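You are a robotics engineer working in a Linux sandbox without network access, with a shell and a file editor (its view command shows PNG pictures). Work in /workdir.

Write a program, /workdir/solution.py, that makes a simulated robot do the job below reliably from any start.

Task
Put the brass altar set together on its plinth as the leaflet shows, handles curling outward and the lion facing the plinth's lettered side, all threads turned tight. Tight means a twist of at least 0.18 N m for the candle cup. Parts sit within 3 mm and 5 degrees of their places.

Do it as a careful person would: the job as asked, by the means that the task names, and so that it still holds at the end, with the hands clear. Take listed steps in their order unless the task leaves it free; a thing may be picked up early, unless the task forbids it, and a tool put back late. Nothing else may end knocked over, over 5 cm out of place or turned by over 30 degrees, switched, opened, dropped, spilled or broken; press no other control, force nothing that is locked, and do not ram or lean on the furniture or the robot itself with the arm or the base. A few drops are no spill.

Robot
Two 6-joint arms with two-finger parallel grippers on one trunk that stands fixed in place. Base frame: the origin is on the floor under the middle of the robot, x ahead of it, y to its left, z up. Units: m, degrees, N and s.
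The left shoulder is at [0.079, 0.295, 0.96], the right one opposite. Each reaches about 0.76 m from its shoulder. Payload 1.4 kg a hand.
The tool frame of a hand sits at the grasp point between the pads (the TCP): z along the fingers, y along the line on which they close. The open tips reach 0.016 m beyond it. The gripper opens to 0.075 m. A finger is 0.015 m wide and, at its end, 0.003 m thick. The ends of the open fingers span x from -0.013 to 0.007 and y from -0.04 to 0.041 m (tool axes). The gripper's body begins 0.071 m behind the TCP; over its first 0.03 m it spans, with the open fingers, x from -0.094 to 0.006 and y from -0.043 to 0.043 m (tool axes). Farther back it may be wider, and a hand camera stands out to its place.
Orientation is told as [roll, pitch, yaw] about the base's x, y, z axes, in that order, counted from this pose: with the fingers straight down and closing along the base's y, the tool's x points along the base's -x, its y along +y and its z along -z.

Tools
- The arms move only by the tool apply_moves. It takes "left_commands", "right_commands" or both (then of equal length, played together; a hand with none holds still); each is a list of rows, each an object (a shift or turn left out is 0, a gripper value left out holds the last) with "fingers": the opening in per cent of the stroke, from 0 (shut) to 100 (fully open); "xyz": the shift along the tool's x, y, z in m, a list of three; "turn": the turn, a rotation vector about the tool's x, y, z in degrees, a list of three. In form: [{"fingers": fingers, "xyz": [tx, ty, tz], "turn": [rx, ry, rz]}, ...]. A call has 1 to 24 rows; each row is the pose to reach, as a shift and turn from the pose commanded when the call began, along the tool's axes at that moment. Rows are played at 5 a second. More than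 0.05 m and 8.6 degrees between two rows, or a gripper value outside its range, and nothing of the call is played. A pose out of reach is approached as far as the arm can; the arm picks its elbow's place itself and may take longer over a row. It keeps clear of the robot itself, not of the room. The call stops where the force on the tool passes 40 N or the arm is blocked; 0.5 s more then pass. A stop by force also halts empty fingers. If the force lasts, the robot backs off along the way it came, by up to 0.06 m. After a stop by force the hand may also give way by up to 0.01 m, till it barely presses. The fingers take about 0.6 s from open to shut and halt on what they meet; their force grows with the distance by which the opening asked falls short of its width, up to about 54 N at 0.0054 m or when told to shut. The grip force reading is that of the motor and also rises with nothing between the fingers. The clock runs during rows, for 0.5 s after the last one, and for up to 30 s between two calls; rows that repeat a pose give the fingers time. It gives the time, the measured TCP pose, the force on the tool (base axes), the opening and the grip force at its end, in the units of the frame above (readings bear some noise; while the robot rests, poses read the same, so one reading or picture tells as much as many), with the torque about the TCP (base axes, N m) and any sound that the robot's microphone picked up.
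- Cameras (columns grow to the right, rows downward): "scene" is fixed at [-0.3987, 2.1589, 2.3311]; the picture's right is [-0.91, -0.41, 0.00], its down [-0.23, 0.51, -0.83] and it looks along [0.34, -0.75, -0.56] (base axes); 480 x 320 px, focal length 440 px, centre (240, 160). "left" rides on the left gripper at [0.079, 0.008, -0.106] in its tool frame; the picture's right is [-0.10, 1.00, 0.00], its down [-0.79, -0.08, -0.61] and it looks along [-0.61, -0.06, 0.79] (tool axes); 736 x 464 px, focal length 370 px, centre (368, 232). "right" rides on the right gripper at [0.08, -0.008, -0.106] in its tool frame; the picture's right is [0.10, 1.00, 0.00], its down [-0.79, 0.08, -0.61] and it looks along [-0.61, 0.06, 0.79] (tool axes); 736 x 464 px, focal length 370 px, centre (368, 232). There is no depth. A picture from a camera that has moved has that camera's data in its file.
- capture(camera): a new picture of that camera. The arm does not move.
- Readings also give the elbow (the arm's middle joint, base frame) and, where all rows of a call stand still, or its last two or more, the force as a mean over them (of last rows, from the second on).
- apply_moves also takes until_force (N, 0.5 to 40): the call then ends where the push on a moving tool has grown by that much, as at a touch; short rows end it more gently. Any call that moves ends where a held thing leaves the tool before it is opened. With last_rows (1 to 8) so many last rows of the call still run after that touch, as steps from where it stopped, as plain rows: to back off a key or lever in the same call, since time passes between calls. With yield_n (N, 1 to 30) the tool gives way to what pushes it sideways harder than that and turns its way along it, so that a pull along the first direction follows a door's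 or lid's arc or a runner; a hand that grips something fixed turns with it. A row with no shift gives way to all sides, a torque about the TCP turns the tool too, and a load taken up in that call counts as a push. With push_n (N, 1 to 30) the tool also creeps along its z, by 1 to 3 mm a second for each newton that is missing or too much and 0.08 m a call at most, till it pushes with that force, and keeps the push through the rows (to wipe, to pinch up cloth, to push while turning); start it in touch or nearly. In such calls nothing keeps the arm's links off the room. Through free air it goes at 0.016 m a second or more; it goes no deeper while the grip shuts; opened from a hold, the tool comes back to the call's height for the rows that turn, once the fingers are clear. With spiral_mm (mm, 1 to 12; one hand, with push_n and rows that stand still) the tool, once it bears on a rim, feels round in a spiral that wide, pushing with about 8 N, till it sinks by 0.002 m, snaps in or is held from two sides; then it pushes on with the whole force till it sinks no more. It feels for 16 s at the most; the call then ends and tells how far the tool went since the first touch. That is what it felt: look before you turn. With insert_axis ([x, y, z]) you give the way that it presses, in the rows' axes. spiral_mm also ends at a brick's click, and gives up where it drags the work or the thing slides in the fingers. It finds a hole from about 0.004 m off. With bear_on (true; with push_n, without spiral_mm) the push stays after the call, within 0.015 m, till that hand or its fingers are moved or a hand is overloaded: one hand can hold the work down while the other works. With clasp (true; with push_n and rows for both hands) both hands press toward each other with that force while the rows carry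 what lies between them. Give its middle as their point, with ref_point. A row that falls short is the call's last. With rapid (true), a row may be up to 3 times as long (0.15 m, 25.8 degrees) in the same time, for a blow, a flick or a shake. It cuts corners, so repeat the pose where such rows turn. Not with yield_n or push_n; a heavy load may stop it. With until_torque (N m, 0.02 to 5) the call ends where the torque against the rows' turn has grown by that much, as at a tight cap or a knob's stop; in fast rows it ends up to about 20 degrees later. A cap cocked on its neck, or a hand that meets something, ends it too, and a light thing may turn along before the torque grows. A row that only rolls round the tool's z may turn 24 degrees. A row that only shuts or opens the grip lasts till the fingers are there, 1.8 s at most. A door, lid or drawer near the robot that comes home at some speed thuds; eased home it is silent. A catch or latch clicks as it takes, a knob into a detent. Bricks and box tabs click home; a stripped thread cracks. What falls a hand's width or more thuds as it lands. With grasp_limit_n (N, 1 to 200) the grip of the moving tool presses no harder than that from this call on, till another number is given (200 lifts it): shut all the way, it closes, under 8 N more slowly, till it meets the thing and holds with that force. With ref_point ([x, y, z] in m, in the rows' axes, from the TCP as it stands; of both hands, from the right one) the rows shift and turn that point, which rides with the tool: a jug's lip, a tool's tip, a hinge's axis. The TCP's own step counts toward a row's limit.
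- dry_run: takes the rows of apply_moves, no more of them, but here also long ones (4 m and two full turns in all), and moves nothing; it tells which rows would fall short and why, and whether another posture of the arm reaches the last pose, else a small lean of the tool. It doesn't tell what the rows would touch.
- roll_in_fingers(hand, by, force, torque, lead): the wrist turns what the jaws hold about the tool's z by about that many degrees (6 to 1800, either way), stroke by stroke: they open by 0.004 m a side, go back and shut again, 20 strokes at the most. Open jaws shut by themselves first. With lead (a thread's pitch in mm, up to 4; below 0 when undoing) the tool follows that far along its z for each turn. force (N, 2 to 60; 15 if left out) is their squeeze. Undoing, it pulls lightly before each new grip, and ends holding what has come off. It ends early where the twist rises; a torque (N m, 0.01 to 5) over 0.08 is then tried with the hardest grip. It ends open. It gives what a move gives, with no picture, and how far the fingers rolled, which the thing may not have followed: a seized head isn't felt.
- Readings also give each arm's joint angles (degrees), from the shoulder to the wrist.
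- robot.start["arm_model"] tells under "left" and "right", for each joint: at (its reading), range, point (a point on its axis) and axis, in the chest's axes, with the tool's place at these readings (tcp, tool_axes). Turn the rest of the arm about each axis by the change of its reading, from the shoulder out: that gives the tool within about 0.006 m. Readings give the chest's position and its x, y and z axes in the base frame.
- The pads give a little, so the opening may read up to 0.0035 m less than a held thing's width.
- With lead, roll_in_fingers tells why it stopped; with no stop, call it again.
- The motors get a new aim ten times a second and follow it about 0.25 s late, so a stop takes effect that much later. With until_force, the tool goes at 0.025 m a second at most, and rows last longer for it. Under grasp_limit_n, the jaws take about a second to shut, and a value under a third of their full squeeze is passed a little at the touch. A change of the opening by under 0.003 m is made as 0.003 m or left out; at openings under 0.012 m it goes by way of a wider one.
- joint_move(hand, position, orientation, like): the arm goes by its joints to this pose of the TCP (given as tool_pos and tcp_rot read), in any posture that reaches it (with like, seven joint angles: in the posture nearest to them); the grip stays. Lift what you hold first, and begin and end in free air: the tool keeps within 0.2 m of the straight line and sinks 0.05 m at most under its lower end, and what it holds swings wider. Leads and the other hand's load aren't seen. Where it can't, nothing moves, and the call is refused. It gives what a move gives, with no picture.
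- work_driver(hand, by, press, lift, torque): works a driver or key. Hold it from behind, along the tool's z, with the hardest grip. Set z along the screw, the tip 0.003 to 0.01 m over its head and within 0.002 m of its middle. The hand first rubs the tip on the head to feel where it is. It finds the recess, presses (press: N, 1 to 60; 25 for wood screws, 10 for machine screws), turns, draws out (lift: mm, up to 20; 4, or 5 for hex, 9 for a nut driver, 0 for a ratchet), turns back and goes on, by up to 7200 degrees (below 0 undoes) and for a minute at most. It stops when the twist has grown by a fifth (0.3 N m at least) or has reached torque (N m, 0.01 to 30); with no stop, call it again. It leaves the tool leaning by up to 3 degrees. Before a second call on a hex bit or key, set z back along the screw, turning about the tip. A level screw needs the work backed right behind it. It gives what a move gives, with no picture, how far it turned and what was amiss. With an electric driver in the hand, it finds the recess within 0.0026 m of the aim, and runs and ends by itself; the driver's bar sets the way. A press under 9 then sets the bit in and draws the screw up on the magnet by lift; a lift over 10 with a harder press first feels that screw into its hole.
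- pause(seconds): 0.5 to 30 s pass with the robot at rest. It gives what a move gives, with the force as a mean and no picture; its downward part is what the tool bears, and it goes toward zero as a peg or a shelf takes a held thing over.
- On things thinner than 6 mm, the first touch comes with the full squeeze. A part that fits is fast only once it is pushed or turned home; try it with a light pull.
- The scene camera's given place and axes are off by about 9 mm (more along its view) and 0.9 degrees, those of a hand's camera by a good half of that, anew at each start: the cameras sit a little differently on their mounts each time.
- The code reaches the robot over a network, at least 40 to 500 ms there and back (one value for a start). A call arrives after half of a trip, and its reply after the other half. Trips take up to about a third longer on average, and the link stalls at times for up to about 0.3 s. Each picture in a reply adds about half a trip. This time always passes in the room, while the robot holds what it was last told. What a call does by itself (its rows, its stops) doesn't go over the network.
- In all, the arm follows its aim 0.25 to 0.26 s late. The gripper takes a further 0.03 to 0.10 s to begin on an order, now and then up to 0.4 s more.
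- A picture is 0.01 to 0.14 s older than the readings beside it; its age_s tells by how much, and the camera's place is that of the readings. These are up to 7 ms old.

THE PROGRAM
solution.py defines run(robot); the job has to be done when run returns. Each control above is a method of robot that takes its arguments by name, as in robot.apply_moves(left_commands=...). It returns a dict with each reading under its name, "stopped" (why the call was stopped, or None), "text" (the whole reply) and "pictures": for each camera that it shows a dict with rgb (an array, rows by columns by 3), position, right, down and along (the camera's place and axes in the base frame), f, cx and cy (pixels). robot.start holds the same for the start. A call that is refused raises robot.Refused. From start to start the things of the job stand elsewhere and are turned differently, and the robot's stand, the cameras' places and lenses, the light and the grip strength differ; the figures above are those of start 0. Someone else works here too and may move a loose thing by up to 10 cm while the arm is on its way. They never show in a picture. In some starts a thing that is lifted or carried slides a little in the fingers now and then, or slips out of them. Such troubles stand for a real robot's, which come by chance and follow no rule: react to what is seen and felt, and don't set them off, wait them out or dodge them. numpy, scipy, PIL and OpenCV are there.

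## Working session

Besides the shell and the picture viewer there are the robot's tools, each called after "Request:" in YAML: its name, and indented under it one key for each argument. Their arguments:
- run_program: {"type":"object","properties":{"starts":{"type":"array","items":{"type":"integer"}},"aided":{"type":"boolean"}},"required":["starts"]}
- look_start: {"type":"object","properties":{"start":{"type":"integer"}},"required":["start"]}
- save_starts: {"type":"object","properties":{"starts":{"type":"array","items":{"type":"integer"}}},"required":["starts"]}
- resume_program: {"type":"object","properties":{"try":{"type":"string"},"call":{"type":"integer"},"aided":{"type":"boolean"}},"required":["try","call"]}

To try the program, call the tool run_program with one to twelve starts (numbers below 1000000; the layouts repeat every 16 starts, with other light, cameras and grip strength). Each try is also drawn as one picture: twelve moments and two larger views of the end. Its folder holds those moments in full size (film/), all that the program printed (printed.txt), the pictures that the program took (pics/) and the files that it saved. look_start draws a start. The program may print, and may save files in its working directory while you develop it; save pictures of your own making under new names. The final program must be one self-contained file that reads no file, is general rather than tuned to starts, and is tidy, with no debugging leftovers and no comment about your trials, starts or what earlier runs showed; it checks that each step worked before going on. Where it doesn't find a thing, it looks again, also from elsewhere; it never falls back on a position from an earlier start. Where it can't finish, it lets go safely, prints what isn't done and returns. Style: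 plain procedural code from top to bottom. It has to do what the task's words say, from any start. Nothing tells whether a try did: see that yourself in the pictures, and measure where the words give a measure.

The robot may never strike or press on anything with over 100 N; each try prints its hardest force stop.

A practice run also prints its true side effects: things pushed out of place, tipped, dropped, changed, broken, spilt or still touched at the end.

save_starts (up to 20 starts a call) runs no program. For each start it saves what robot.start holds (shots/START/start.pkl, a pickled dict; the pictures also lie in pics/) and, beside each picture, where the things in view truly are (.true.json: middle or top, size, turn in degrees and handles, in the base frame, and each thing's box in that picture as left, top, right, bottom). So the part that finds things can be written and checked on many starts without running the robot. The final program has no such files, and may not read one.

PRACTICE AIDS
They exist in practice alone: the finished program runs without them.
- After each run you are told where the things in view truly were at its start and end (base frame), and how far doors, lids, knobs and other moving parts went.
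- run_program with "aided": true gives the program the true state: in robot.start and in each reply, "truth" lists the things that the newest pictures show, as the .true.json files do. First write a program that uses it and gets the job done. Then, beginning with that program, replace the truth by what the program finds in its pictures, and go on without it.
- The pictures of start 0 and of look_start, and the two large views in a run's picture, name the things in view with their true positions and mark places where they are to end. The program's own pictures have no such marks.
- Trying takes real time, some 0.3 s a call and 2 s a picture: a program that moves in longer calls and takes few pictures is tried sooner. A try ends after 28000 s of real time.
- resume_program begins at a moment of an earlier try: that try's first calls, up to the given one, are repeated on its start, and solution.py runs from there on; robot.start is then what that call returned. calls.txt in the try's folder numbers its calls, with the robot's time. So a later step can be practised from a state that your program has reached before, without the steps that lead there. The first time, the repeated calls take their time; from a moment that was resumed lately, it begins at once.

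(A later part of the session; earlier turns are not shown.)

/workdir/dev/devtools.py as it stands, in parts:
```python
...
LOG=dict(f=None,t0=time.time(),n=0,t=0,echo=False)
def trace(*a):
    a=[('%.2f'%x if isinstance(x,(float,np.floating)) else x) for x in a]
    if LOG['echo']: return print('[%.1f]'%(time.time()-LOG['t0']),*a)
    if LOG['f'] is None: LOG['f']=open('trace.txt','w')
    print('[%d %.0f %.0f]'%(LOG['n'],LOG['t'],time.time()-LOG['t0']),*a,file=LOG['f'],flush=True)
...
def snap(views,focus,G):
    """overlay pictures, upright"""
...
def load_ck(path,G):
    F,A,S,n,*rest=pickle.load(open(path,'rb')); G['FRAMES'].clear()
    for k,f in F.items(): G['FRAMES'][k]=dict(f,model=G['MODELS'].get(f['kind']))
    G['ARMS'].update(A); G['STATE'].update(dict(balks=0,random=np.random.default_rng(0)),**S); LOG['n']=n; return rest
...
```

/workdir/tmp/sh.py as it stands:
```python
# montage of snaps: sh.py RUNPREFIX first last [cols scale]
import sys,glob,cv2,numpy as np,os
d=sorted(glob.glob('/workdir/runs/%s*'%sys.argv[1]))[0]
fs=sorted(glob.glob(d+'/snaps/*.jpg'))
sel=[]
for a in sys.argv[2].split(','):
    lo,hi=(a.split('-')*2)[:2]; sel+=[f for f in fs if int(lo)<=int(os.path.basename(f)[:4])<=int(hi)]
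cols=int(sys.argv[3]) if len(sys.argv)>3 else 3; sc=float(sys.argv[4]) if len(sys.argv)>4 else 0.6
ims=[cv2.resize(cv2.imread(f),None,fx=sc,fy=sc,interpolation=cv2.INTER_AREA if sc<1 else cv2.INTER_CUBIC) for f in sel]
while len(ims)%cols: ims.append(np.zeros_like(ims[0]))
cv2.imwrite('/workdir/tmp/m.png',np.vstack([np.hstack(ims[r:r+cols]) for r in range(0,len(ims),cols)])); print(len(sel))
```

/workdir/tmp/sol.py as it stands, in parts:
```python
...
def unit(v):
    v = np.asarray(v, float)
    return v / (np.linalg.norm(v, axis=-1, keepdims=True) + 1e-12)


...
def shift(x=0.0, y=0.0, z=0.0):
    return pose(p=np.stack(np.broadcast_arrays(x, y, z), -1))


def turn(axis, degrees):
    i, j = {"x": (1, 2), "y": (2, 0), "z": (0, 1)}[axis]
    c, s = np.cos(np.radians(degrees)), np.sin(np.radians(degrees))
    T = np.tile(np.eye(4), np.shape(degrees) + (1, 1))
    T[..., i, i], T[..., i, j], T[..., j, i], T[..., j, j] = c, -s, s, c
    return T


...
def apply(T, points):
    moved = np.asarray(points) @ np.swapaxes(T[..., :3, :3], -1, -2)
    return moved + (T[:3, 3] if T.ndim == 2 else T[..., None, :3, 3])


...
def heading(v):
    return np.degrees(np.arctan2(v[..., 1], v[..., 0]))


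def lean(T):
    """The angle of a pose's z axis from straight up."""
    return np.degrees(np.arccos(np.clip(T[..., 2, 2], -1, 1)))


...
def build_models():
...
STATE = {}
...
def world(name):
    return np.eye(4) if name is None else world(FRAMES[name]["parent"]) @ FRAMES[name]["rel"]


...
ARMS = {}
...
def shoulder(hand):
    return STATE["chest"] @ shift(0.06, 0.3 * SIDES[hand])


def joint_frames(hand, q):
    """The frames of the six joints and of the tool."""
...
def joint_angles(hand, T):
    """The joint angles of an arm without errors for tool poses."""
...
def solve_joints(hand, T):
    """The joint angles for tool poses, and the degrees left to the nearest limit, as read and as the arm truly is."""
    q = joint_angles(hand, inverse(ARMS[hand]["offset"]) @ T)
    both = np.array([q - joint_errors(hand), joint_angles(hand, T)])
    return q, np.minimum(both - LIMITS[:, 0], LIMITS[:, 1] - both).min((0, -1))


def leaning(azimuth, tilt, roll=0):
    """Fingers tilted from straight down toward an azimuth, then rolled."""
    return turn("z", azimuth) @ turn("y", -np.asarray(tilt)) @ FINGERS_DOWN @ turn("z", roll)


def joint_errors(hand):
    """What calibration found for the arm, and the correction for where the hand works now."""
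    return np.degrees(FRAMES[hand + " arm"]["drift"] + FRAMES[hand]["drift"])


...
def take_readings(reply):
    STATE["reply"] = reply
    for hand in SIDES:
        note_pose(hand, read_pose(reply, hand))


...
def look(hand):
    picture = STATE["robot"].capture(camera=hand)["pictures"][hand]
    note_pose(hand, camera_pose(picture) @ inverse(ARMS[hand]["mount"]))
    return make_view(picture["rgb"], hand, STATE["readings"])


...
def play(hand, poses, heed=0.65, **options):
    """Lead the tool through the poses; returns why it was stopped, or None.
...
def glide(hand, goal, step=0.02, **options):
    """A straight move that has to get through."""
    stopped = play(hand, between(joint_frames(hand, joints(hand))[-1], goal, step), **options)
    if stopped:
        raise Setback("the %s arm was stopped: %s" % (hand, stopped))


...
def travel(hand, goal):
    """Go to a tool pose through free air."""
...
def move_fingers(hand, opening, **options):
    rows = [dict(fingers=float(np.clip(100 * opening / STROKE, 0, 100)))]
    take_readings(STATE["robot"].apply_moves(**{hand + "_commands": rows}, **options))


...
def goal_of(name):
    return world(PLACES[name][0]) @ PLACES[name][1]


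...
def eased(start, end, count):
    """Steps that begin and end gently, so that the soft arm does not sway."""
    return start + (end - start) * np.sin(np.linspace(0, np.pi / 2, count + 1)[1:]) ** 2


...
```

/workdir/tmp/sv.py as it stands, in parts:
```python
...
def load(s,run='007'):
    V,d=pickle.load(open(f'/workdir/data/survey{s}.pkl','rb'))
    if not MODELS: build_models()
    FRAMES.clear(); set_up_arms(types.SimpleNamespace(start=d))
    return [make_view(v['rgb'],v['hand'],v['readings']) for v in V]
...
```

View /workdir/tmp/m.png

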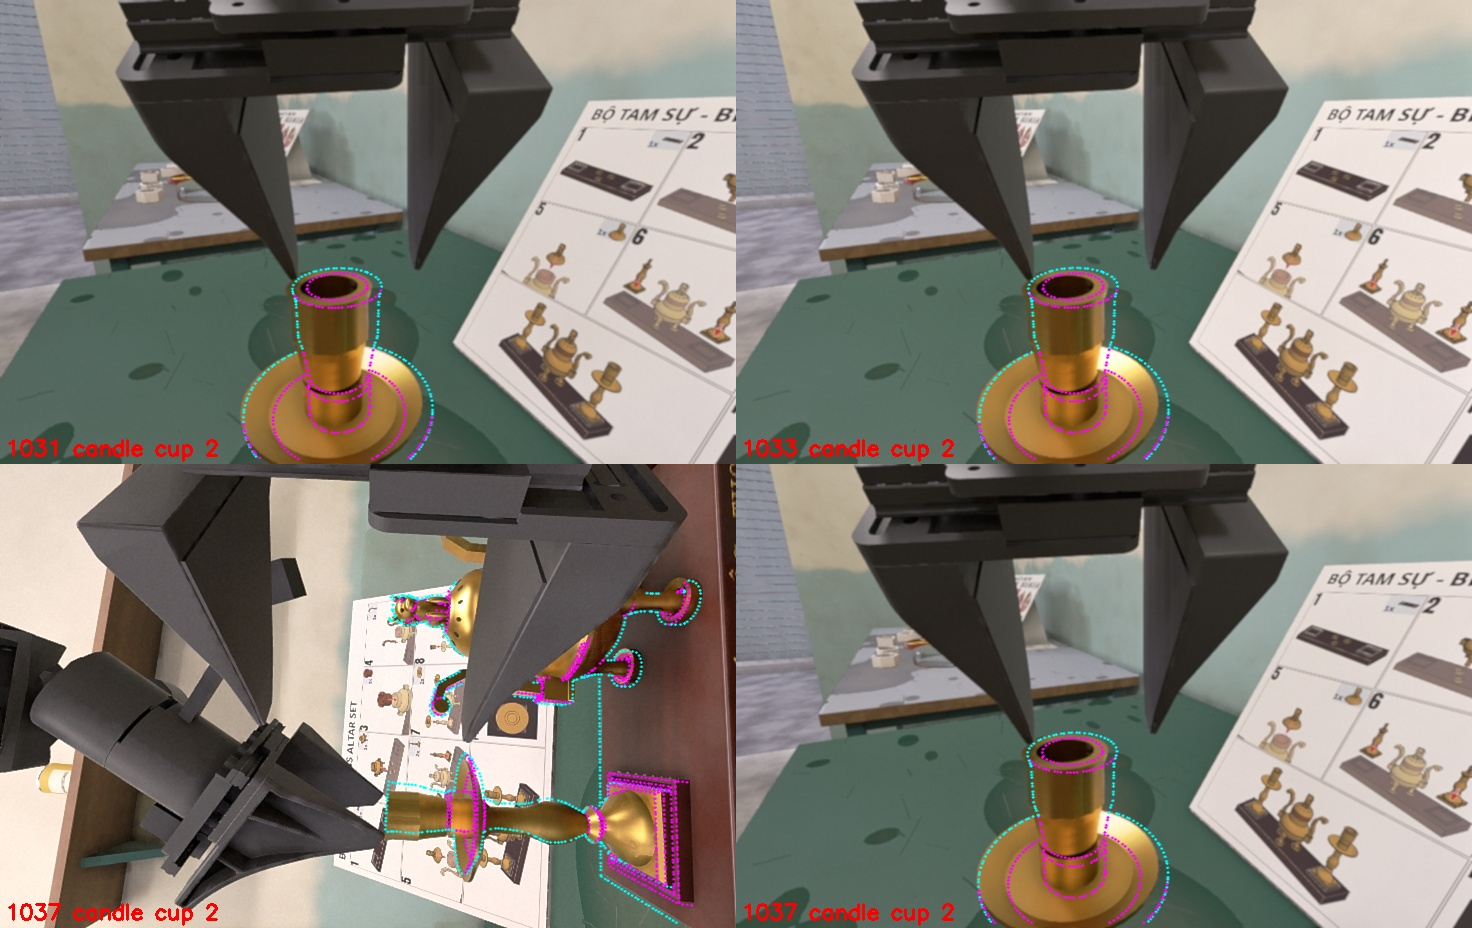

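```bash
cd /workdir; sed -n 1,208p dev/p3_frames.py; sed -n '/^10[3-9][0-9] /p' runs/039_start33/calls.log | cut -c1-150 | sed -n 8,40p
```

```text
# ---------------------------------------------------------------- the scene: a tree of frames

SIDES = {"left": 1, "right": -1}
FRAMES = {}
STATE = {}


class Setback(Exception):
    """A step went wrong in a way that another look and another try may mend."""


class Lost(Setback):
    """A thing is not where it was thought to be."""

    def __init__(self, name, how):
        super().__init__("the %s %s" % (name, how))
        self.name = name


def add_frame(name, parent, rel, kind=None):
    FRAMES[name] = dict(parent=parent, rel=rel, drift=np.zeros(6), kind=kind, model=MODELS.get(kind))


def lineage(name):
    return [] if name is None else [name] + lineage(FRAMES[name]["parent"])


def world(name):
    return np.eye(4) if name is None else world(FRAMES[name]["parent"]) @ FRAMES[name]["rel"]


def put(name, T, parent=None):
    """Give a frame the world pose T; from now on it rides on the parent."""
    FRAMES[name].update(parent=parent, rel=inverse(world(parent)) @ T, drift=np.zeros(6))


def nudge(name, x):
    """Shift a frame along, and turn it in place about, its parent's axes. For a hand or arm, x corrects joints."""
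    frame = FRAMES[name]
    frame["drift"] = frame["drift"] + x
    frame["rel"] = pose(from_twist(x)[:3, :3] @ frame["rel"][:3, :3], frame["rel"][:3, 3] + x[:3])


def spread(x, y, z, rx, ry, rz):
    """The covariance of a pose from its spreads in mm and degrees."""
    return np.diag(np.r_[np.array([x, y, z]) * MM, np.radians([rx, ry, rz])] ** 2)


def bodies():
    return [name for name, frame in FRAMES.items() if frame["model"] is not None]


def with_riders(name):
    """A body and all that sits on it."""
    return [part for part in bodies() if name in lineage(part)]


def obstacles(*skip):
    return [name for name in bodies() if lineage(name)[-1] not in SIDES and name not in skip]


def own_parts(hand):
    return [hand + " " + kind for kind in ("finger +", "finger -", "palm")]


def held(hand):
    return next((name for name in bodies() if FRAMES[name]["parent"] == hand and name not in own_parts(hand)), None)


def table_height():
    return world("table")[2, 3]


# ---------------------------------------------------------------- the arms

LIMITS = np.array([[-148, 173], [-88, 118], [30, 175], [-88, 88], [2, 178], [-118, 118]])
UPPER_ARM, FOREARM = 0.264, np.array([0.245, 0.06])
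HOME, PARKED = np.array([0, 7, 102, 71, 90, 0]), np.array([-52, -3, 100, 70, 90, -25])
FINGERS_DOWN = turn("y", 180)
STROKE = 0.075
ARMS = {}


def other(hand):
    return "right" if hand == "left" else "left"


def shoulder(hand):
    return STATE["chest"] @ shift(0.06, 0.3 * SIDES[hand])


def joint_frames(hand, q):
    """The frames of the six joints and of the tool."""
    side, q = SIDES[hand], np.moveaxis(q, -1, 0)
    frames = [ARMS[hand]["offset"] @ shoulder(hand) @ turn("z", -side * q[0])]
    for link in (shift(0.02) @ turn("y", q[1]), shift(z=UPPER_ARM) @ turn("y", q[2] - 90),
                 shift(FOREARM[0], 0, FOREARM[1]) @ turn("y", q[3]), shift(0.074) @ turn("z", side * (q[4] - 90)),
                 turn("x", -side * q[5]), shift(0.1663, 0, -0.044) @ turn("y", 90)):
        frames.append(frames[-1] @ link)
    return frames


def joint_levers(hand, frames, points):
    """How points on the tool move as each joint turns (points x 3 x 6)."""
    side = SIDES[hand]
    return np.stack([np.cross(sign * T[:3, k], points - T[:3, 3])
                     for T, k, sign in zip(frames, (2, 1, 1, 1, 2, 0), (-side, 1, 1, 1, side, -side))], -1)


def joint_angles(hand, T):
    """The joint angles of an arm without errors for tool poses."""
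    side, T = SIDES[hand], inverse(shoulder(hand)) @ T
    wrist = T[..., :3, 3] - 0.1663 * T[..., :3, 2] - 0.044 * T[..., :3, 0]
    slew = np.arctan2(wrist[..., 1], wrist[..., 0])
    c, s = np.cos(slew)[..., None], np.sin(slew)[..., None]
    ahead, across = c * T[..., 0, :3] + s * T[..., 1, :3], c * T[..., 1, :3] - s * T[..., 0, :3]
    yaw, pitch = np.arcsin(np.clip(across[..., 2], -1, 1)), np.arctan2(-T[..., 2, 2], ahead[..., 2])
    out = np.hypot(wrist[..., 0], wrist[..., 1]) - 0.02 - 0.074 * np.cos(pitch)
    high = wrist[..., 2] + 0.074 * np.sin(pitch)
    a, b, c = UPPER_ARM, np.hypot(*FOREARM), np.hypot(out, high)
    raised = np.arctan2(out, high) - np.arccos(np.clip((a * a + c * c - b * b) / (2 * a * c), -1, 1))
    bent = np.arccos(np.clip((c * c - a * a - b * b) / (2 * a * b), -1, 1)) + np.arctan2(*FOREARM[::-1])
    return np.degrees(np.stack([-side * slew, raised, bent, pitch - raised - bent + np.pi / 2, np.pi / 2 + side * yaw,
                                -side * np.arctan2(across[..., 0], across[..., 1])], -1))


def solve_joints(hand, T):
    """The joint angles for tool poses, and the degrees left to the nearest limit, as read and as the arm truly is."""
    q = joint_angles(hand, inverse(ARMS[hand]["offset"]) @ T)
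    both = np.array([q - joint_errors(hand), joint_angles(hand, T)])
    return q, np.minimum(both - LIMITS[:, 0], LIMITS[:, 1] - both).min((0, -1))


def leaning(azimuth, tilt, roll=0):
    """Fingers tilted from straight down toward an azimuth, then rolled."""
    return turn("z", azimuth) @ turn("y", -np.asarray(tilt)) @ FINGERS_DOWN @ turn("z", roll)


def joint_errors(hand):
    """What calibration found for the arm, and the correction for where the hand works now."""
    return np.degrees(FRAMES[hand + " arm"]["drift"] + FRAMES[hand]["drift"])


def joints(hand):
    return ARMS[hand]["read"] + joint_errors(hand)


def stage(readings):
    """Set the hands' frames from their joint readings and openings.

    An arm's joint errors come with an offset that leaves the tool's place right at the home posture."""
    for hand, (q, opening) in readings.items():
        arm, errors = ARMS[hand], np.degrees(FRAMES[hand + " arm"]["drift"])
        tools = joint_frames(hand, np.array([HOME, HOME + errors]))[-1]
        arm.update(read=q, opening=opening, offset=pose(p=(tools[0] - tools[1])[:3, 3]))
        arm["links"] = joint_frames(hand, joints(hand))
        FRAMES[hand]["rel"] = arm["links"][-1]
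        FRAMES[hand + " finger +"]["rel"] = shift(y=opening / 2)
        FRAMES[hand + " finger -"]["rel"] = shift(y=-opening / 2)


def snapshot():
    return {name: dict(frame) for name, frame in FRAMES.items()}


def roll_back(frames):
    FRAMES.update({name: dict(frame) for name, frame in frames.items()})
    stage(STATE["readings"])


def read_pose(reply, hand):
    R = Rotation.from_euler("xyz", reply[hand + "_tcp_rot"], degrees=True).as_matrix()
    return pose(R, reply[hand + "_tool_pos"]) @ FINGERS_DOWN


def camera_pose(picture):
    axes = np.array([picture["right"], picture["down"], picture["along"]]).T
    return pose(Rotation.from_matrix(axes).as_matrix(), picture["position"])


def note_pose(hand, T):
    ARMS[hand]["pose"] = T
    STATE["readings"] = {**STATE["readings"], hand: (joint_angles(hand, T), STATE["reply"][hand + "_opening"])}
    stage(STATE["readings"])


def take_readings(reply):
    STATE["reply"] = reply
    for hand in SIDES:
        note_pose(hand, read_pose(reply, hand))


def set_up_arms(robot):
    start = robot.start
    axes = Rotation.from_matrix(np.array(start["chest axes"]).T).as_matrix()
    STATE.update(robot=robot, chest=pose(axes, start["chest position"]), readings={}, balks=0)
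    for hand in SIDES:
        picture = start["pictures"][hand]
        ARMS[hand] = dict(lens=np.array([picture["f"], picture["cx"] - 0.5, picture["cy"] - 0.5]), offset=np.eye(4),
                          mount=inverse(read_pose(start, hand)) @ camera_pose(picture))
        for name in (hand, hand + " arm"):
            add_frame(name, None, np.eye(4))
        add_frame(hand + " camera", hand, ARMS[hand]["mount"])
        for name in own_parts(hand):
            add_frame(name, hand, np.eye(4), name[len(hand) + 1:])
    add_frame("table", None, shift(z=STATE["chest"][2, 3] - 0.22))
    take_readings(start)
1039 left 7 [2.6, -1.4, 0.4] [-0.03, 0.01, 0.0] [16.0, 12.4, 0.0, 87.2, 64.1, 97.0, 18.6] 0.0745 
1041 left 5 [1.3, -0.6, 0.3] [-0.02, -0.01, -0.02] [6.2, -7.2, 0.0, 107.5, 84.3, 89.2, 0.2] 0.0745 
1043 left 6 [-1.0, 2.2, -0.7] [-0.02, -0.01, -0.04] [50.3, 13.3, 0.0, 84.7, 83.9, 90.4, 31.2] 0.0745 
1045 left 5 [-2.6, 2.4, -1.2] [-0.02, -0.01, 0.04] [38.5, 27.8, 0.0, 66.9, 66.4, 101.3, 24.3] 0.0745 
1047 left 16 [1.8, 1.0, 0.4] [0.02, -0.01, 0.02] [-51.6, -3.0, 0.0, 99.9, 69.6, 89.9, -24.6] 0.0745 
1048 right 5 [-1.1, 1.4, -1.0] [-0.03, 0.01, -0.01] [-45.1, 5.2, 0.0, 93.7, 80.1, 87.7, -46.2] 0.0745 
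1050 right 5 [-3.5, 0.2, -1.1] [-0.02, 0.02, 0.0] [-26.1, 11.4, 0.0, 87.4, 63.1, 87.6, -11.0] 0.0745 
1052 right 7 [-0.8, -1.2, -0.9] [0.0, -0.05, 0.03] [17.5, 10.4, 0.0, 89.9, 61.4, 99.0, 18.8] 0.0745 
1054 right 5 [1.6, 0.8, 0.2] [-0.05, -0.03, -0.04] [7.6, -9.5, 0.0, 109.3, 82.5, 91.1, 0.8] 0.0745 
1056 right 6 [-1.0, -1.5, -0.6] [0.0, -0.01, 0.05] [51.1, 15.8, 0.0, 83.0, 83.7, 90.2, 30.9] 0.0745 
1058 right 5 [-2.2, -2.8, -1.6] [0.01, 0.04, -0.02] [40.2, 26.1, 0.0, 68.7, 64.4, 103.2, 24.6] 0.0745 
1060 right 16 [1.1, -0.7, 1.1] [-0.02, -0.04, 0.0] [-52.1, -3.9, 0.0, 100.8, 69.5, 90.2, -24.6] 0.0745 
1061 left 1 [0.8, 0.8, 1.2] [-0.03, 0.02, 0.01] [-51.5, -3.2, 0.0, 100.1, 69.7, 89.9, -24.6] 0.0454 
1062 left 14 [-1.5, 0.7, -0.2] [0.05, 0.05, -0.02] [14.6, 18.3, 0.0, 118.9, -9.9, 138.4, 23.3] 0.0454 
1064 left 4 [-2.0, 0.0, 1.3] [-0.03, 0.02, 0.02] [11.1, 22.5, 0.0, 116.6, -14.5, 136.4, 21.1] 0.0454 
1066 left 1 [-2.1, -0.9, 0.9] [0.0, 0.02, 0.06] [10.6, 23.7, 0.0, 115.6, -14.9, 135.9, 20.1] 0.0454 
1067 left 2 [-1.6, 0.2, 1.1] [-0.02, 0.0, 0.03] [9.2, 25.3, 0.0, 114.4, -16.1, 134.2, 19.3] 0.0454 
1068 left 1 [-1.2, 0.0, 1.0] [-0.03, 0.01, 0.02] [8.7, 26.3, 0.0, 113.1, -16.0, 134.0, 19.2] 0.0454 
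1069 left 6 [-2.8, 0.8, -0.6] [-0.04, 0.01, -0.02] [12.2, 38.6, 0.0, 86.1, 26.3, 154.4, 51.3] 0.0454 
1071 left 1 [-2.9, 1.8, -0.5] [-0.04, -0.01, -0.02] [12.7, 38.7, 0.0, 85.8, 27.4, 154.7, 52.5] 0.0454 
1072 left 1 [-2.6, 2.2, 0.0] [-0.05, -0.04, 0.01] [12.7, 38.8, 0.0, 85.6, 27.5, 154.8, 52.3] 0.0287 
1073 left 24 [-2.2, -0.2, -0.1] [-0.01, -0.14, 0.06] [-5.6, 20.8, 0.0, 125.7, -32.8, 82.4, -4.7] 0.0285 
1074 left 24 [2.4, 2.4, 1.9] [-0.17, -0.09, 0.06] [-20.0, 53.4, 0.0, 56.9, 68.6, 18.2, -86.6] 0.0285 
1075 left 1 [-1.5, -1.0, -0.3] [0.0, -0.04, -0.02] [-20.0, 53.6, 0.0, 56.4, 69.5, 18.6, -86.7] 0.0454 
1076 left 4 [1.8, 2.8, -0.4] [-0.01, -0.06, -0.03] [-19.7, 39.9, 0.0, 83.9, 30.7, 22.5, -59.8] 0.0454 
1077 left 24 [0.1, -0.7, 0.7] [0.0, 0.05, 0.03] [12.7, 39.0, 0.0, 85.2, 28.0, 154.7, 52.5] 0.0454 
1079 left 1 [0.8, -1.4, 0.6] [-0.02, -0.03, -0.02] [12.7, 39.2, 0.0, 85.1, 28.2, 154.9, 53.0] 0.0293 
1080 left 24 [0.0, -0.3, 1.0] [0.0, -0.12, 0.0] [-5.7, 20.8, 0.0, 125.3, -31.8, 82.3, -4.6] 0.0293 
1081 left 24 [3.5, 3.5, 2.4] [0.0, -0.03, 0.02] [-20.0, 53.9, 0.0, 56.1, 69.3, 18.6, -86.6] 0.0293 
1082 left 1 [1.4, 2.5, 0.2] [0.01, 0.0, 0.03] [-20.0, 53.9, 0.0, 56.6, 69.1, 18.6, -86.5] 0.0452 
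1083 left 4 [2.1, 1.8, -0.2] [0.01, -0.02, -0.02] [-19.9, 41.0, 0.0, 81.3, 34.4, 22.0, -62.2] 0.0452 
1084 left 24 [-1.1, 1.2, 0.2] [-0.04, -0.02, -0.02] [12.5, 38.9, 0.0, 85.3, 28.1, 154.8, 52.6] 0.0452 
1085 left 1 [-0.8, -1.0, 2.4] [-0.09, 0.0, -0.04] [12.6, 39.0, 0.0, 85.3, 27.8, 155.2, 52.5] 0.0287 
```

```bash
cd /workdir; cat tmp/sv.py | head -40; python3 - <<'E'
import sys; sys.path.insert(0,'tmp'); sys.path.insert(0,'dev')
import pickle
import sol, devtools, numpy as np
G=vars(sol); devtools.LOG['echo']=True
sol.build_models()
devtools.load_ck('runs/039_start33/ck/1030.pkl',G)
print(sol.joint_errors('left'), sol.ARMS['left']['offset'][:3,3]*1e3)
for q in ([1.4,55.6,36.0,80.4,116.8,64.1],[1.3,56.1,33.6,81.4,117.6,63.9],[-8.5,55,37.4,79.3,60.6,-67.4]):
    q=np.array(q); T=sol.joint_frames('left',q+sol.joint_errors('left'))[-1]
    print(q, sol.joint_angles('left',T), sol.solve_joints('left',T)[1])
st=pickle.load(open('shots/33/start.pkl','rb')) if __import__('os').path.exists('shots/33/start.pkl') else None
import glob; st=pickle.load(open(glob.glob('shots/*/start.pkl')[0],'rb'))
for j in st['arm_model']['left']['joints'] if 'joints' in st['arm_model']['left'] else st['arm_model']['left'].items(): print(j)
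E
```

```text
import os; os.environ['OPENBLAS_NUM_THREADS']='1'
import sys,pickle,types,glob,time
os.system('python3 /workdir/dev/build.py')
sys.path.insert(0,'/workdir/tmp')
from sol import *
import devtools; devtools.LOG['echo']=True
from truth import truth
def load(s,run='007'):
    V,d=pickle.load(open(f'/workdir/data/survey{s}.pkl','rb'))
    if not MODELS: build_models()
    FRAMES.clear(); set_up_arms(types.SimpleNamespace(start=d))
    return [make_view(v['rgb'],v['hand'],v['readings']) for v in V]
def sheet(ims,out,cols):
    ims=list(ims)
    while len(ims)%cols: ims.append(np.zeros_like(ims[0]))
    cv2.imwrite(out,np.vstack([np.hstack(ims[r:r+cols]) for r in range(0,len(ims),cols)]))
def half(i,f=0.62): return cv2.resize(i[::-1,::-1],None,fx=f,fy=f,interpolation=cv2.INTER_AREA)
def draw(v,names=None,sc=1):
    it=each([v]); next(it); im=cv2.resize(v['rgb'][:,:,::-1],None,fx=sc,fy=sc,interpolation=cv2.INTER_CUBIC)
    for n in names or [b for b in bodies() if b!='leaflet']:
        l=outline(v,n,2.5)
        if l:
            for u,o in zip(l['u'],l['outer']): cv2.circle(im,tuple(np.int32(((u+0.5)*sc-0.5)*16)),8*sc//2+4,(255,255,0) if o else (255,0,255),-1,cv2.LINE_AA,4)
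    stage(STATE['readings']); return im
def true_poses(T):
    out=[]
    for t in T:
        k=[k for k in list(FOLDS)+['plinth'] if k in t['name']]
        if not k: continue
        k=k[0]; c=shift(*t['centre'])
        if k=='handle': P=c@turn('z',t['yaw'])@turn('x',t['tilt'])@shift(-.0059,0,-.0415)
        elif k=='candle cup' and t['tilt']>20: P=c@turn('z',t['yaw']-90)@turn('x',t['tilt'])@shift(0,0,-.0185)
        else: P=c@turn('z',t['yaw'])@shift(0,0,-t['size'][2]/2)
        out.append((k,P))
    return out
def compare(s):
    P=true_poses(truth(s)); A=[p for k,p in P if k=='plinth'][0]; X=A@inverse(world('plinth')); o=[]
    for n in PARTS:
        if n not in FRAMES: o.append(n+' MISSING'); continue
        k=PARTS[n]; W=X@world(n); c=MODELS[k]['centre']
[ 0.53  0.39  0.36 -4.55  1.2   2.26] [-20.23   0.78   2.37]
[  1.4  55.6  36.   80.4 116.8  64.1] [  1.92  47.46  51.42  69.31 118.    66.35] 6.000000000000064
[  1.3  56.1  33.6  81.4 117.6  63.9] [  1.82  47.49  49.93  69.86 118.79  66.14] 3.6000000000001293
[ -8.5  55.   37.4  79.3  60.6 -67.4] [ -8.39  47.33  51.9   68.89  61.71 -65.61] 7.400000000000105
('at', [12.02, 7.75, 0.0, 99.58, 72.52, 90.21, 11.8])
('range', [[-148.0, 173.0], [-88.0, 118.0], [0.0, 0.0], [2.0, 175.0], [-88.0, 88.0], [2.0, 178.0], [-118.0, 118.0]])
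('point', [[0.06, 0.3, -0.0409], [0.0796, 0.2958, 0.0], [0.0796, 0.2958, 0.0], [0.1144, 0.2884, 0.2616], [0.3606, 0.236, 0.2459], [0.3994, 0.2277, 0.172], [0.3609, 0.236, 0.1366]])
('axis', [[0.0, 0.0, -1.0], [0.2083, 0.9781, 0.0], [0.0, 0.0, 0.0], [0.2083, 0.9781, 0.0], [0.2083, 0.9781, 0.0], [0.9781, -0.2083, 0.0027], [-0.0034, -0.003, 1.0]])
('slides', [False, False, False, False, False, False, False])
('tcp', [0.3174, 0.2366, 0.0055])
('tool_axes', [[-1.0, 0.0039, -0.0034], [0.0039, 1.0, 0.003], [0.0034, 0.003, -1.0]])
```

```bash
cd /workdir; cat > tmp/exp.py <<'E'
import devtools
_h='left'; ARMS['left'].pop('aimed',None)
take_readings(STATE['robot'].pause(seconds=1.0))
glide(_h,world(_h)@shift(z=-0.04),0.008)
_s=shoulder(_h)[:3,3]
_foot=shift(*apply(shift(*_s)@turn('z',35)@shift(*-_s),goal_of('candle cup 2')[:3,3]))
_az=heading(_foot[:3,3]-_s)+64
_tool=shift(z=0.0275)@leaning(_az,30)@shift(z=-0.007)
def _rc(a): return _foot@turn('z',-a)@_tool
trace(solve_joints(_h,_rc(np.array([0,64,128.])))[0]-joint_errors(_h))
travel(_h,_rc(64)@shift(z=-0.03)); glide(_h,_rc(64),0.005)
def _rep(tag,a,n=0):
    o=[1e3*(world(_h)-_rc(a))[:3,3]]; f=STATE['reply'][_h+'_ft_force']
    for k in range(n):
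        take_readings(STATE['robot'].pause(seconds=0.5)); o.append(1e3*(world(_h)-_rc(a))[:3,3])
    trace(tag,a,*[np.round(x,1) for x in o],f)
def _go(tag,a,b,parts,rows):
    e=np.linspace(a,b,parts+1)
    for k in range(parts):
        play(_h,_rc(eased(e[k],e[k+1],rows)),heed=0.65 if k==0 else 0); _rep(tag,e[k+1],3*(k==parts-1))
_go('init',64,128,1,24)
for _tag,_p,_r in (('A',1,22),('B',2,24),('C',3,24),('E',4,12)):
    for _k in range(2):
        _go(_tag,128,0,_p,_r); _go(_tag,0,128,_p,_r)
E
```

```text
(no output)
```

Request:
resume_program:
  try: "039_start33"
  call: 1017

```text
start 33: the program ran to its end; ended at 2324 s after 101 calls; force stops 0; side effects: none; picture: runs/041_start33/film.png
truly, at the start (base frame, m): wooden plinth middle [0.555, 0.2, 0.757], turned -90.0 degrees; brass censer middle [0.632, 0.504, 0.788], turned 140.0 degrees; copper ash cup middle [0.362, 0.433, 0.763], turned 94.0 degrees; lion lid middle [0.454, 0.47, 0.771], turned 132.0 degrees; curled handle middle [0.46, 0.215, 0.747], turned 50.0 degrees; brass candlestick middle [0.702, -0.014, 0.806], turned -130.0 degrees; drip pan middle [0.447, -0.091, 0.748], turned -89.0 degrees; curled handle middle [0.352, 0.346, 0.747], turned -129.0 degrees; brass candlestick middle [0.703, -0.19, 0.806], turned 5.0 degrees; drip pan middle [0.423, 0.013, 0.748], turned 24.0 degrees; candle cup middle [0.459, 0.12, 0.755], turned 176.0 degrees; candle cup middle [0.447, 0.351, 0.755], turned 156.0 degrees
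truly, at the end (base frame, m): wooden plinth middle [0.555, 0.2, 0.757], turned -90.0 degrees; brass censer middle [0.556, 0.201, 0.815], turned -90.0 degrees; copper ash cup middle [0.557, 0.201, 0.853], turned 109.0 degrees; lion lid middle [0.557, 0.201, 0.899], turned -90.0 degrees; curled handle middle [0.556, 0.146, 0.86], turned -90.0 degrees; brass candlestick middle [0.556, 0.33, 0.832], turned -90.0 degrees; drip pan middle [0.555, 0.069, 0.879], turned -100.0 degrees; curled handle middle [0.556, 0.255, 0.86], turned 92.0 degrees; brass candlestick middle [0.555, 0.07, 0.832], turned -2.0 degrees; drip pan middle [0.556, 0.33, 0.879], turned 134.0 degrees; candle cup middle [0.555, 0.07, 0.905], turned -141.0 degrees; candle cup middle [0.556, 0.33, 0.907], turned 137.0 degrees
Not done: candle cup 2
```

```bash
cd /workdir; cat runs/041_start33/trace.txt
```

```text
[1032 2036 59] SHORT , approached as far as the arm can: row 5 (row 5: joint 4 at its end (1 is at the shoulder); short by 0.009 m and 0.0 degrees)
[1032 2036 59] [[-32.28  54.29  38.52  80.11 116.93  65.56]
 [-37.22  36.65  71.36  45.8   89.61  -0.86]
 [-42.36  52.24  42.41  76.7   61.28 -66.73]]
[1038 2052 88] init 128.00 [1.8 0.5 0.7] [1.8 0.6 0.8] [1.8 0.6 0.7] [1.8 0.6 0.7] [-1.7, -2.3, -0.6]
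[1043 2064 108] A 0.00 [ 0.8 -0.   2.8] [ 0.7 -0.   2.7] [ 0.7 -0.   2.5] [ 0.7 -0.1  2.4] [0.8, 0.6, 0.5]
[1048 2076 120] A 128.00 [0.5 0.8 2.8] [0.5 0.9 2.8] [0.5 0.9 2.8] [0.5 1.  2.8] [-1.8, -1.2, -1.1]
[1053 2088 133] A 0.00 [ 0.7 -0.   2.5] [ 0.8 -0.2  2.6] [ 0.7 -0.2  2.4] [ 0.7 -0.3  2.3] [-2.9, -0.4, 0.1]
[1058 2100 145] A 128.00 [-0.4 -0.3 -1.2] [-0.4 -0.4 -1.4] [-0.4 -0.4 -1.4] [-0.4 -0.4 -1.3] [4.4, 4.1, 0.8]
[1059 2106 150] B 64.00 [ 0.8 -0.1  1. ] [-1.4, -0.5, -1.5]
[1063 2116 163] B 0.00 [ 0.8 -0.2  3.5] [ 0.8 -0.3  3.4] [ 0.8 -0.3  3.4] [ 0.9 -0.3  3.4] [-2.5, -0.2, -0.4]
[1064 2121 170] B 64.00 [-0.5  0.5 -0.3] [0.8, 0.8, 1.0]
[1068 2132 180] B 128.00 [-0.9  1.4  0.9] [-0.9  1.4  0.9] [-0.9  1.4  0.9] [-0.9  1.5  0.9] [-1.6, -3.0, 0.4]
[1069 2137 186] B 64.00 [-0.5 -0.7 -1.2] [-0.2, 0.5, -0.2]
[1073 2147 195] B 0.00 [0.4 0.  0.3] [0.4 0.  0.3] [0.4 0.  0.3] [0.4 0.  0.2] [-2.6, -1.6, -0.1]
[1074 2153 200] B 64.00 [-0.5  0.2 -1.6] [-0.3, -0.6, 0.2]
[1078 2163 211] B 128.00 [-0.1 -0.3 -1.3] [-0.1 -0.4 -1.4] [-0.2 -0.4 -1.5] [-0.2 -0.4 -1.5] [2.2, 0.8, 0.3]
[1079 2169 217] C 85.33 [-0.8 -0.3 -1.4] [-0.4, 0.0, -0.5]
[1080 2175 224] C 42.67 [-0.5  0.4  0.1] [1.1, 1.0, 0.7]
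[1084 2185 235] C 0.00 [-0.1 -1.2  0.1] [ 0.  -1.3  0. ] [ 0.  -1.4  0.1] [ 0.  -1.4  0.1] [-2.6, -1.3, -0.3]
[1085 2190 246] C 42.67 [-0.3  0.8 -0.9] [-0.3, -1.4, -0.9]
[1086 2196 253] C 85.33 [-0.   1.1  0.8] [0.5, -0.3, -0.2]
[1090 2206 263] C 128.00 [-0.1  1.3  0.9] [-0.1  1.3  0.9] [-0.1  1.4  0.9] [0.  1.4 0.9] [-2.8, -1.7, -0.5]
[1091 2212 271] C 85.33 [-0.8 -0.7 -1.8] [2.3, 1.5, 0.1]
[1092 2218 279] C 42.67 [-0.5 -0.2 -0.3] [1.1, 0.1, -0.2]
[1096 2228 295] C 0.00 [-0.6 -1.  -0. ] [-0.6 -1.1 -0.1] [-0.6 -1.1 -0.1] [-0.6 -1.3 -0.2] [0.3, 1.4, 0.3]
[1097 2234 301] C 42.67 [-0.2  0.4  0.2] [-0.1, 0.2, -0.3]
[1098 2240 314] C 85.33 [0.6 1.6 0.9] [-2.1, -1.9, -1.4]
[1102 2250 331] C 128.00 [0.3 2.  0.5] [0.3 2.1 0.6] [0.3 2.1 0.6] [0.3 2.2 0.6] [-2.4, -3.3, -1.2]
[1103 2253 336] E 96.00 [ 0.  -0.8 -2.6] [-0.4, 0.1, -0.8]
[1104 2256 341] E 64.00 [ 0.2 -1.1 -0.9] [-3.0, -1.3, -0.4]
[1105 2260 348] E 32.00 [-0.5 -1.3 -1.2] [2.3, 2.3, 0.1]
[1109 2267 363] E 0.00 [ 0.1 -1.2 -0.4] [ 0.1 -1.4 -0.6] [ 0.1 -1.4 -0.7] [ 0.1 -1.4 -0.7] [2.6, 0.3, 0.4]
[1110 2271 367] E 32.00 [ 0.1  0.7 -1. ] [-2.3, -1.2, 0.0]
[1111 2274 371] E 64.00 [-0.3  0.5 -1.3] [-0.7, -1.2, -0.6]
[1112 2278 374] E 96.00 [1.  1.2 0.7] [0.7, 0.5, 1.0]
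[1116 2285 382] E 128.00 [0.4 1.1 0.3] [0.4 1.1 0.3] [0.4 1.2 0.3] [-0.6  0.4 -0.9] [-2.1, -3.5, -0.4]
[1117 2289 385] E 96.00 [ 0.1  0.3 -0.3] [1.2, 1.8, 0.3]
[1118 2292 388] E 64.00 [ 0.9 -0.   1.3] [1.1, 1.9, 0.6]
[1119 2295 392] E 32.00 [ 1.  -0.1  1.1] [-1.6, 0.3, -0.2]
[1123 2303 402] E 0.00 [ 0.6 -1.1  0.6] [ 0.7 -1.1  0.6] [ 0.7 -1.   0.6] [ 0.7 -1.   0.6] [-2.4, -2.3, -1.3]
[1124 2306 409] E 32.00 [-0.2  0.8 -1.2] [-0.9, -0.6, -1.5]
[1125 2310 413] E 64.00 [ 0.6 -0.  -0.3] [1.6, 1.2, 0.8]
[1126 2313 416] E 96.00 [0.2 0.5 0.7] [-2.8, -1.1, -0.8]
[1130 2321 424] E 128.00 [-1.   0.6  1.2] [-1.   0.5  1.5] [-1.   0.6  1.5] [-1.   0.6  1.5] [-3.6, -4.0, -1.2]
```

```bash
cd /workdir; cat > tmp/exp.py <<'E'
import devtools
_h='left'; ARMS['left'].pop('aimed',None)
take_readings(STATE['robot'].pause(seconds=1.0))
glide(_h,shift(-0.03,0,0.025)@world(_h),0.008)
_s=shoulder(_h)[:3,3]
_foot0=shift(*apply(shift(*_s)@turn('z',35)@shift(*-_s),goal_of('candle cup 2')[:3,3]))
_foot=_foot0
_az=heading(_foot[:3,3]-_s)+64
_tool=shift(z=0.0275)@leaning(_az,30)@shift(z=-0.007)
def _rc(a): return _foot@turn('z',-a)@_tool
travel(_h,_rc(64)@shift(z=-0.03)); glide(_h,_rc(64),0.005)
def _rep(tag,a,n=0):
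    o=[1e3*(world(_h)-_rc(a))[:3,3]]; f=STATE['reply'][_h+'_ft_force']; q=STATE['reply'][_h+'_joint angles']
    for k in range(n):
        take_readings(STATE['robot'].pause(seconds=0.5)); o.append(1e3*(world(_h)-_rc(a))[:3,3])
    trace(tag,a,*[np.round(x,1) for x in o],f,q[3])
def _go(tag,a,b,parts,rows):
    e=np.linspace(a,b,parts+1)
    for k in range(parts):
        play(_h,_rc(eased(e[k],e[k+1],rows)),heed=0.65 if k==0 else 0); _rep(tag,e[k+1],2*(k==parts-1))
_go('init',64,128,1,24)
for _d in (0.003,0.005,0.0065):
    _foot=shift(*_d*unit((_foot0[:3,3]-_s)*[1,1,0]))@_foot0
    trace('out',_d*1e3,(solve_joints(_h,_rc(np.array([0,64,128.])))[0]-joint_errors(_h))[:,2])
    for _tag,_p,_r in (('A',1,22),('A',1,22),('A',1,22),('B',2,24)):
        _go(_tag,128,0,_p,_r); _go(_tag,0,128,_p,_r)
E
```

```text
(no output)
```

Request:
resume_program:
  try: "039_start33"
  call: 1017

```text
start 33: the program ran to its end; ended at 2328 s after 104 calls; force stops 0; side effects: none; picture: runs/042_start33/film.png
truly, at the start (base frame, m): wooden plinth middle [0.555, 0.2, 0.757], turned -90.0 degrees; brass censer middle [0.632, 0.504, 0.788], turned 140.0 degrees; copper ash cup middle [0.362, 0.433, 0.763], turned 94.0 degrees; lion lid middle [0.454, 0.47, 0.771], turned 132.0 degrees; curled handle middle [0.46, 0.215, 0.747], turned 50.0 degrees; brass candlestick middle [0.702, -0.014, 0.806], turned -130.0 degrees; drip pan middle [0.447, -0.091, 0.748], turned -89.0 degrees; curled handle middle [0.352, 0.346, 0.747], turned -129.0 degrees; brass candlestick middle [0.703, -0.19, 0.806], turned 5.0 degrees; drip pan middle [0.423, 0.013, 0.748], turned 24.0 degrees; candle cup middle [0.459, 0.12, 0.755], turned 176.0 degrees; candle cup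 middle [0.447, 0.351, 0.755], turned 156.0 degrees
truly, at the end (base frame, m): wooden plinth middle [0.555, 0.2, 0.757], turned -90.0 degrees; brass censer middle [0.556, 0.201, 0.815], turned -90.0 degrees; copper ash cup middle [0.557, 0.201, 0.853], turned 109.0 degrees; lion lid middle [0.557, 0.201, 0.899], turned -90.0 degrees; curled handle middle [0.556, 0.146, 0.86], turned -90.0 degrees; brass candlestick middle [0.556, 0.33, 0.832], turned -90.0 degrees; drip pan middle [0.555, 0.069, 0.879], turned -100.0 degrees; curled handle middle [0.556, 0.255, 0.86], turned 92.0 degrees; brass candlestick middle [0.555, 0.07, 0.832], turned -2.0 degrees; drip pan middle [0.556, 0.331, 0.879], turned 134.0 degrees; candle cup middle [0.555, 0.07, 0.905], turned -141.0 degrees; candle cup middle [0.556, 0.33, 0.907], turned 137.0 degrees
Not done: candle cup 2
```

```bash
cd /workdir; cat runs/042_start33/trace.txt
```

```text
[1037 2050 83] init 128.00 [ 0.6 -0.2 -0.3] [ 0.6 -0.2 -0.3] [ 0.5 -0.1 -0.3] [-1.6, -2.2, -0.5] 41.50
[1037 2050 83] out 3.00 [35.58 70.1  39.88]
[1041 2061 97] A 0.00 [ 0.8 -0.1  1.7] [ 0.  -0.7  0.4] [-0.1 -0.8  0.3] [1.2, 0.8, -0.1] 34.70
[1045 2071 117] A 128.00 [1.5 1.1 4.4] [1.5 1.1 4.4] [1.5 1.2 4.3] [-1.5, -2.0, -0.6] 39.40
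[1049 2082 132] A 0.00 [ 1.  -0.2  2.3] [ 0.6 -0.1  1.1] [ 0.6 -0.1  1.1] [1.2, 1.0, 1.0] 34.50
[1053 2092 146] A 128.00 [0.3 1.  3.2] [0.3 1.  3. ] [0.3 1.  2.9] [1.2, 1.3, 0.7] 39.20
[1057 2102 161] A 0.00 [ 1.2 -0.8  2.9] [ 0.3 -1.3  1.1] [ 0.3 -1.4  1. ] [3.5, 2.0, 1.3] 34.20
[1061 2113 173] A 128.00 [0.2 1.  3.1] [0.2 1.  3.1] [0.2 1.1 3.1] [-1.8, -1.6, -0.5] 39.70
[1062 2118 181] B 64.00 [-0.4  0.2  0.2] [1.4, 0.9, 0.1] 70.20
[1065 2127 191] B 0.00 [1.2 0.4 1.4] [1.1 0.4 1.3] [1.1 0.4 1.2] [1.3, 0.0, 1.6] 35.30
[1066 2133 200] B 64.00 [-0.1  0.5 -0.8] [-0.4, -0.8, -0.3] 70.10
[1069 2142 210] B 128.00 [-0.2 -0.1  0.4] [-0.1 -0.2  0.4] [-0.1 -0.2  0.3] [0.4, 1.5, 0.0] 40.90
[1069 2142 210] out 5.00 [33.37 69.24 38.04]
[1073 2152 221] A 0.00 [0.5 0.3 3.2] [-0.2  0.1  1.2] [-0.2  0.1  1.1] [1.2, 0.9, -0.1] 31.80
[1077 2163 233] A 128.00 [1.  1.1 4.5] [1.  1.1 4.5] [1.  1.2 4.5] [-1.9, -2.2, -1.7] 39.00
[1081 2173 243] A 0.00 [ 0.5 -0.1  2.3] [-0.5 -0.5  1.2] [-0.5 -0.5  1.2] [3.4, 1.7, 0.2] 31.30
[1085 2183 253] A 128.00 [0.5 0.8 3.4] [0.5 0.8 3.4] [1.  0.3 3.3] [-0.9, -1.7, -0.1] 38.80
[1089 2194 262] A 0.00 [ 0.2 -0.3  2.8] [-0.8  0.8  2.2] [-0.8  0.8  2.2] [0.0, 0.1, 1.0] 32.50
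[1093 2204 270] A 128.00 [0.  0.8 3.6] [0.  0.9 3.6] [0.  0.9 3.5] [-1.4, -2.6, -0.3] 37.00
[1094 2210 276] B 64.00 [ 2.  -0.8 -0.3] [-1.0, 0.1, -0.6] 69.10
[1097 2218 284] B 0.00 [ 1.1 -0.6 -0. ] [ 1.  -0.7 -0.1] [ 1.  -0.7 -0.1] [2.7, 1.3, 1.1] 32.80
[1098 2224 289] B 64.00 [-0.2  0.9  0.6] [-0.6, -1.3, 0.2] 69.60
[1101 2233 297] B 128.00 [-0.1  0.7  1.4] [-0.1  0.7  1.4] [0.  0.7 1.4] [-2.7, -2.3, 0.3] 38.60
[1101 2233 297] out 6.50 [31.55 68.59 36.57]
[1105 2244 306] A 0.00 [-1.1 -1.8 -1.1] [-0.9 -1.8 -1.8] [-0.9 -1.8 -1.8] [4.1, 1.3, 1.4] 29.60
[1109 2254 315] A 128.00 [-0.3  0.2  2.1] [-0.1  0.4  2.3] [0.  0.4 2.3] [-3.2, -3.4, -0.7] 37.00
[1113 2265 326] A 0.00 [-0.5 -1.7 -1. ] [-0.4 -1.7 -0.7] [-0.4 -1.7 -0.7] [-2.6, -0.7, 0.4] 29.40
[1117 2275 336] A 128.00 [0.5 0.6 3.5] [0.5 0.6 3.5] [0.5 0.5 3.4] [-1.4, -0.7, 0.0] 35.10
[1121 2286 346] A 0.00 [-0.6 -1.7  0.4] [-1.1 -1.9 -0.8] [-1.1 -1.9 -0.7] [3.7, 2.2, -0.5] 30.00
[1125 2296 355] A 128.00 [-1.3 -0.1  1.2] [-1.3 -0.1  1.1] [-1.3 -0.1  1.1] [-1.4, -1.2, 0.1] 36.40
[1126 2302 360] B 64.00 [ 0.1 -0.3 -2. ] [1.7, 2.1, 0.7] 68.80
[1129 2310 368] B 0.00 [ 0.3 -0.1  1. ] [ 0.2 -0.2  0.9] [ 0.7 -0.5  0.9] [-0.3, 0.1, 1.3] 33.30
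[1130 2316 373] B 64.00 [ 0.1 -0.2 -0.8] [-0.7, -0.4, 0.1] 68.50
[1133 2325 380] B 128.00 [ 0.1 -0.  -0.9] [ 0.5  0.3 -0.6] [ 0.5  0.4 -0.6] [-2.8, -3.5, -1.3] 37.40
```

```bash
cd /workdir; cat > tmp/exp.py <<'E'
import devtools
_h='left'; _n='candle cup 2'; ARMS['left'].pop('aimed',None)
def _off(tag): 
    c=apply(world(_h),[0,0,0.007]); trace(tag,1e3*(c-goal_of(_n)[:3,3]-[0,0,0.0275]),180-lean(world(_h)),STATE['reply'][_h+'_ft_force'],STATE['reply'][_h+'_ft_torque'],STATE['reply'][_h+'_opening'])
_off('start')
for _k in range(3): take_readings(STATE['robot'].pause(seconds=0.5)); _off('paused')
for _o in (0.05,0.056,0.065,0.075):
    move_fingers(_h,_o); _off('open'); snap([look(_h)],_n,globals())
E
```

```text
(no output)
```

Request:
resume_program:
  try: "039_start33"
  call: 1017

```text
start 33: the program ran to its end; ended at 2048 s after 12 calls; force stops 0; side effects: none; picture: runs/043_start33/film.png
truly, at the start (base frame, m): wooden plinth middle [0.555, 0.2, 0.757], turned -90.0 degrees; brass censer middle [0.632, 0.504, 0.788], turned 140.0 degrees; copper ash cup middle [0.362, 0.433, 0.763], turned 94.0 degrees; lion lid middle [0.454, 0.47, 0.771], turned 132.0 degrees; curled handle middle [0.46, 0.215, 0.747], turned 50.0 degrees; brass candlestick middle [0.702, -0.014, 0.806], turned -130.0 degrees; drip pan middle [0.447, -0.091, 0.748], turned -89.0 degrees; curled handle middle [0.352, 0.346, 0.747], turned -129.0 degrees; brass candlestick middle [0.703, -0.19, 0.806], turned 5.0 degrees; drip pan middle [0.423, 0.013, 0.748], turned 24.0 degrees; candle cup middle [0.459, 0.12, 0.755], turned 176.0 degrees; candle cup middle [0.447, 0.351, 0.755], turned 156.0 degrees
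truly, at the end (base frame, m): wooden plinth middle [0.555, 0.2, 0.757], turned -90.0 degrees; brass censer middle [0.556, 0.201, 0.815], turned -90.0 degrees; lion lid middle [0.557, 0.201, 0.899], turned -90.0 degrees; curled handle middle [0.556, 0.146, 0.86], turned -90.0 degrees; brass candlestick middle [0.541, 0.409, 0.783], turned 109.0 degrees; drip pan middle [0.555, 0.07, 0.879], turned -100.0 degrees; curled handle middle [0.556, 0.255, 0.86], turned 92.0 degrees; brass candlestick middle [0.555, 0.07, 0.832], turned -2.0 degrees; drip pan middle [0.532, 0.454, 0.773], turned -152.0 degrees; candle cup middle [0.555, 0.07, 0.905], turned -141.0 degrees; candle cup middle [0.526, 0.48, 0.766], turned -156.0 degrees
Not done: candle cup 2
```

```bash
cd /workdir; cat runs/043_start33/trace.txt; python3 tmp/sh.py 043_start33 1000-1100 2 1
```

```text
[1030 0 12] start [3.86 3.75 8.18] 31.22 [2.1, -1.2, 11.0] [0.04, 0.17, 0.05] 0.05
[1031 2033 32] paused [11.95  8.42 18.07] 34.16 [-0.2, -1.4, 15.7] [0.16, 0.26, 0.08] 0.05
[1032 2034 37] paused [11.95  8.42 18.07] 34.16 [0.6, -1.7, 16.3] [0.14, 0.25, 0.03] 0.05
[1033 2036 41] paused [11.95  8.42 18.07] 34.16 [0.9, -1.1, 15.8] [0.17, 0.23, 0.03] 0.05
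[1034 2037 47] open [14.45  9.23 18.65] 34.66 [-0.9, -0.8, 13.4] [0.16, 0.14, 0.08] 0.05
[1036 2039 55] open [16.57  9.   19.18] 34.86 [1.5, -0.2, 14.2] [0.18, 0.21, 0.02] 0.06
[1038 2041 62] open [18.95  9.81 19.38] 35.49 [-1.5, -1.5, 12.1] [0.17, 0.21, -0.01] 0.06
[1040 2043 69] open [19.56 10.43 19.97] 35.60 [0.6, 0.4, 13.9] [0.21, 0.27, 0.02] 0.07
4
```

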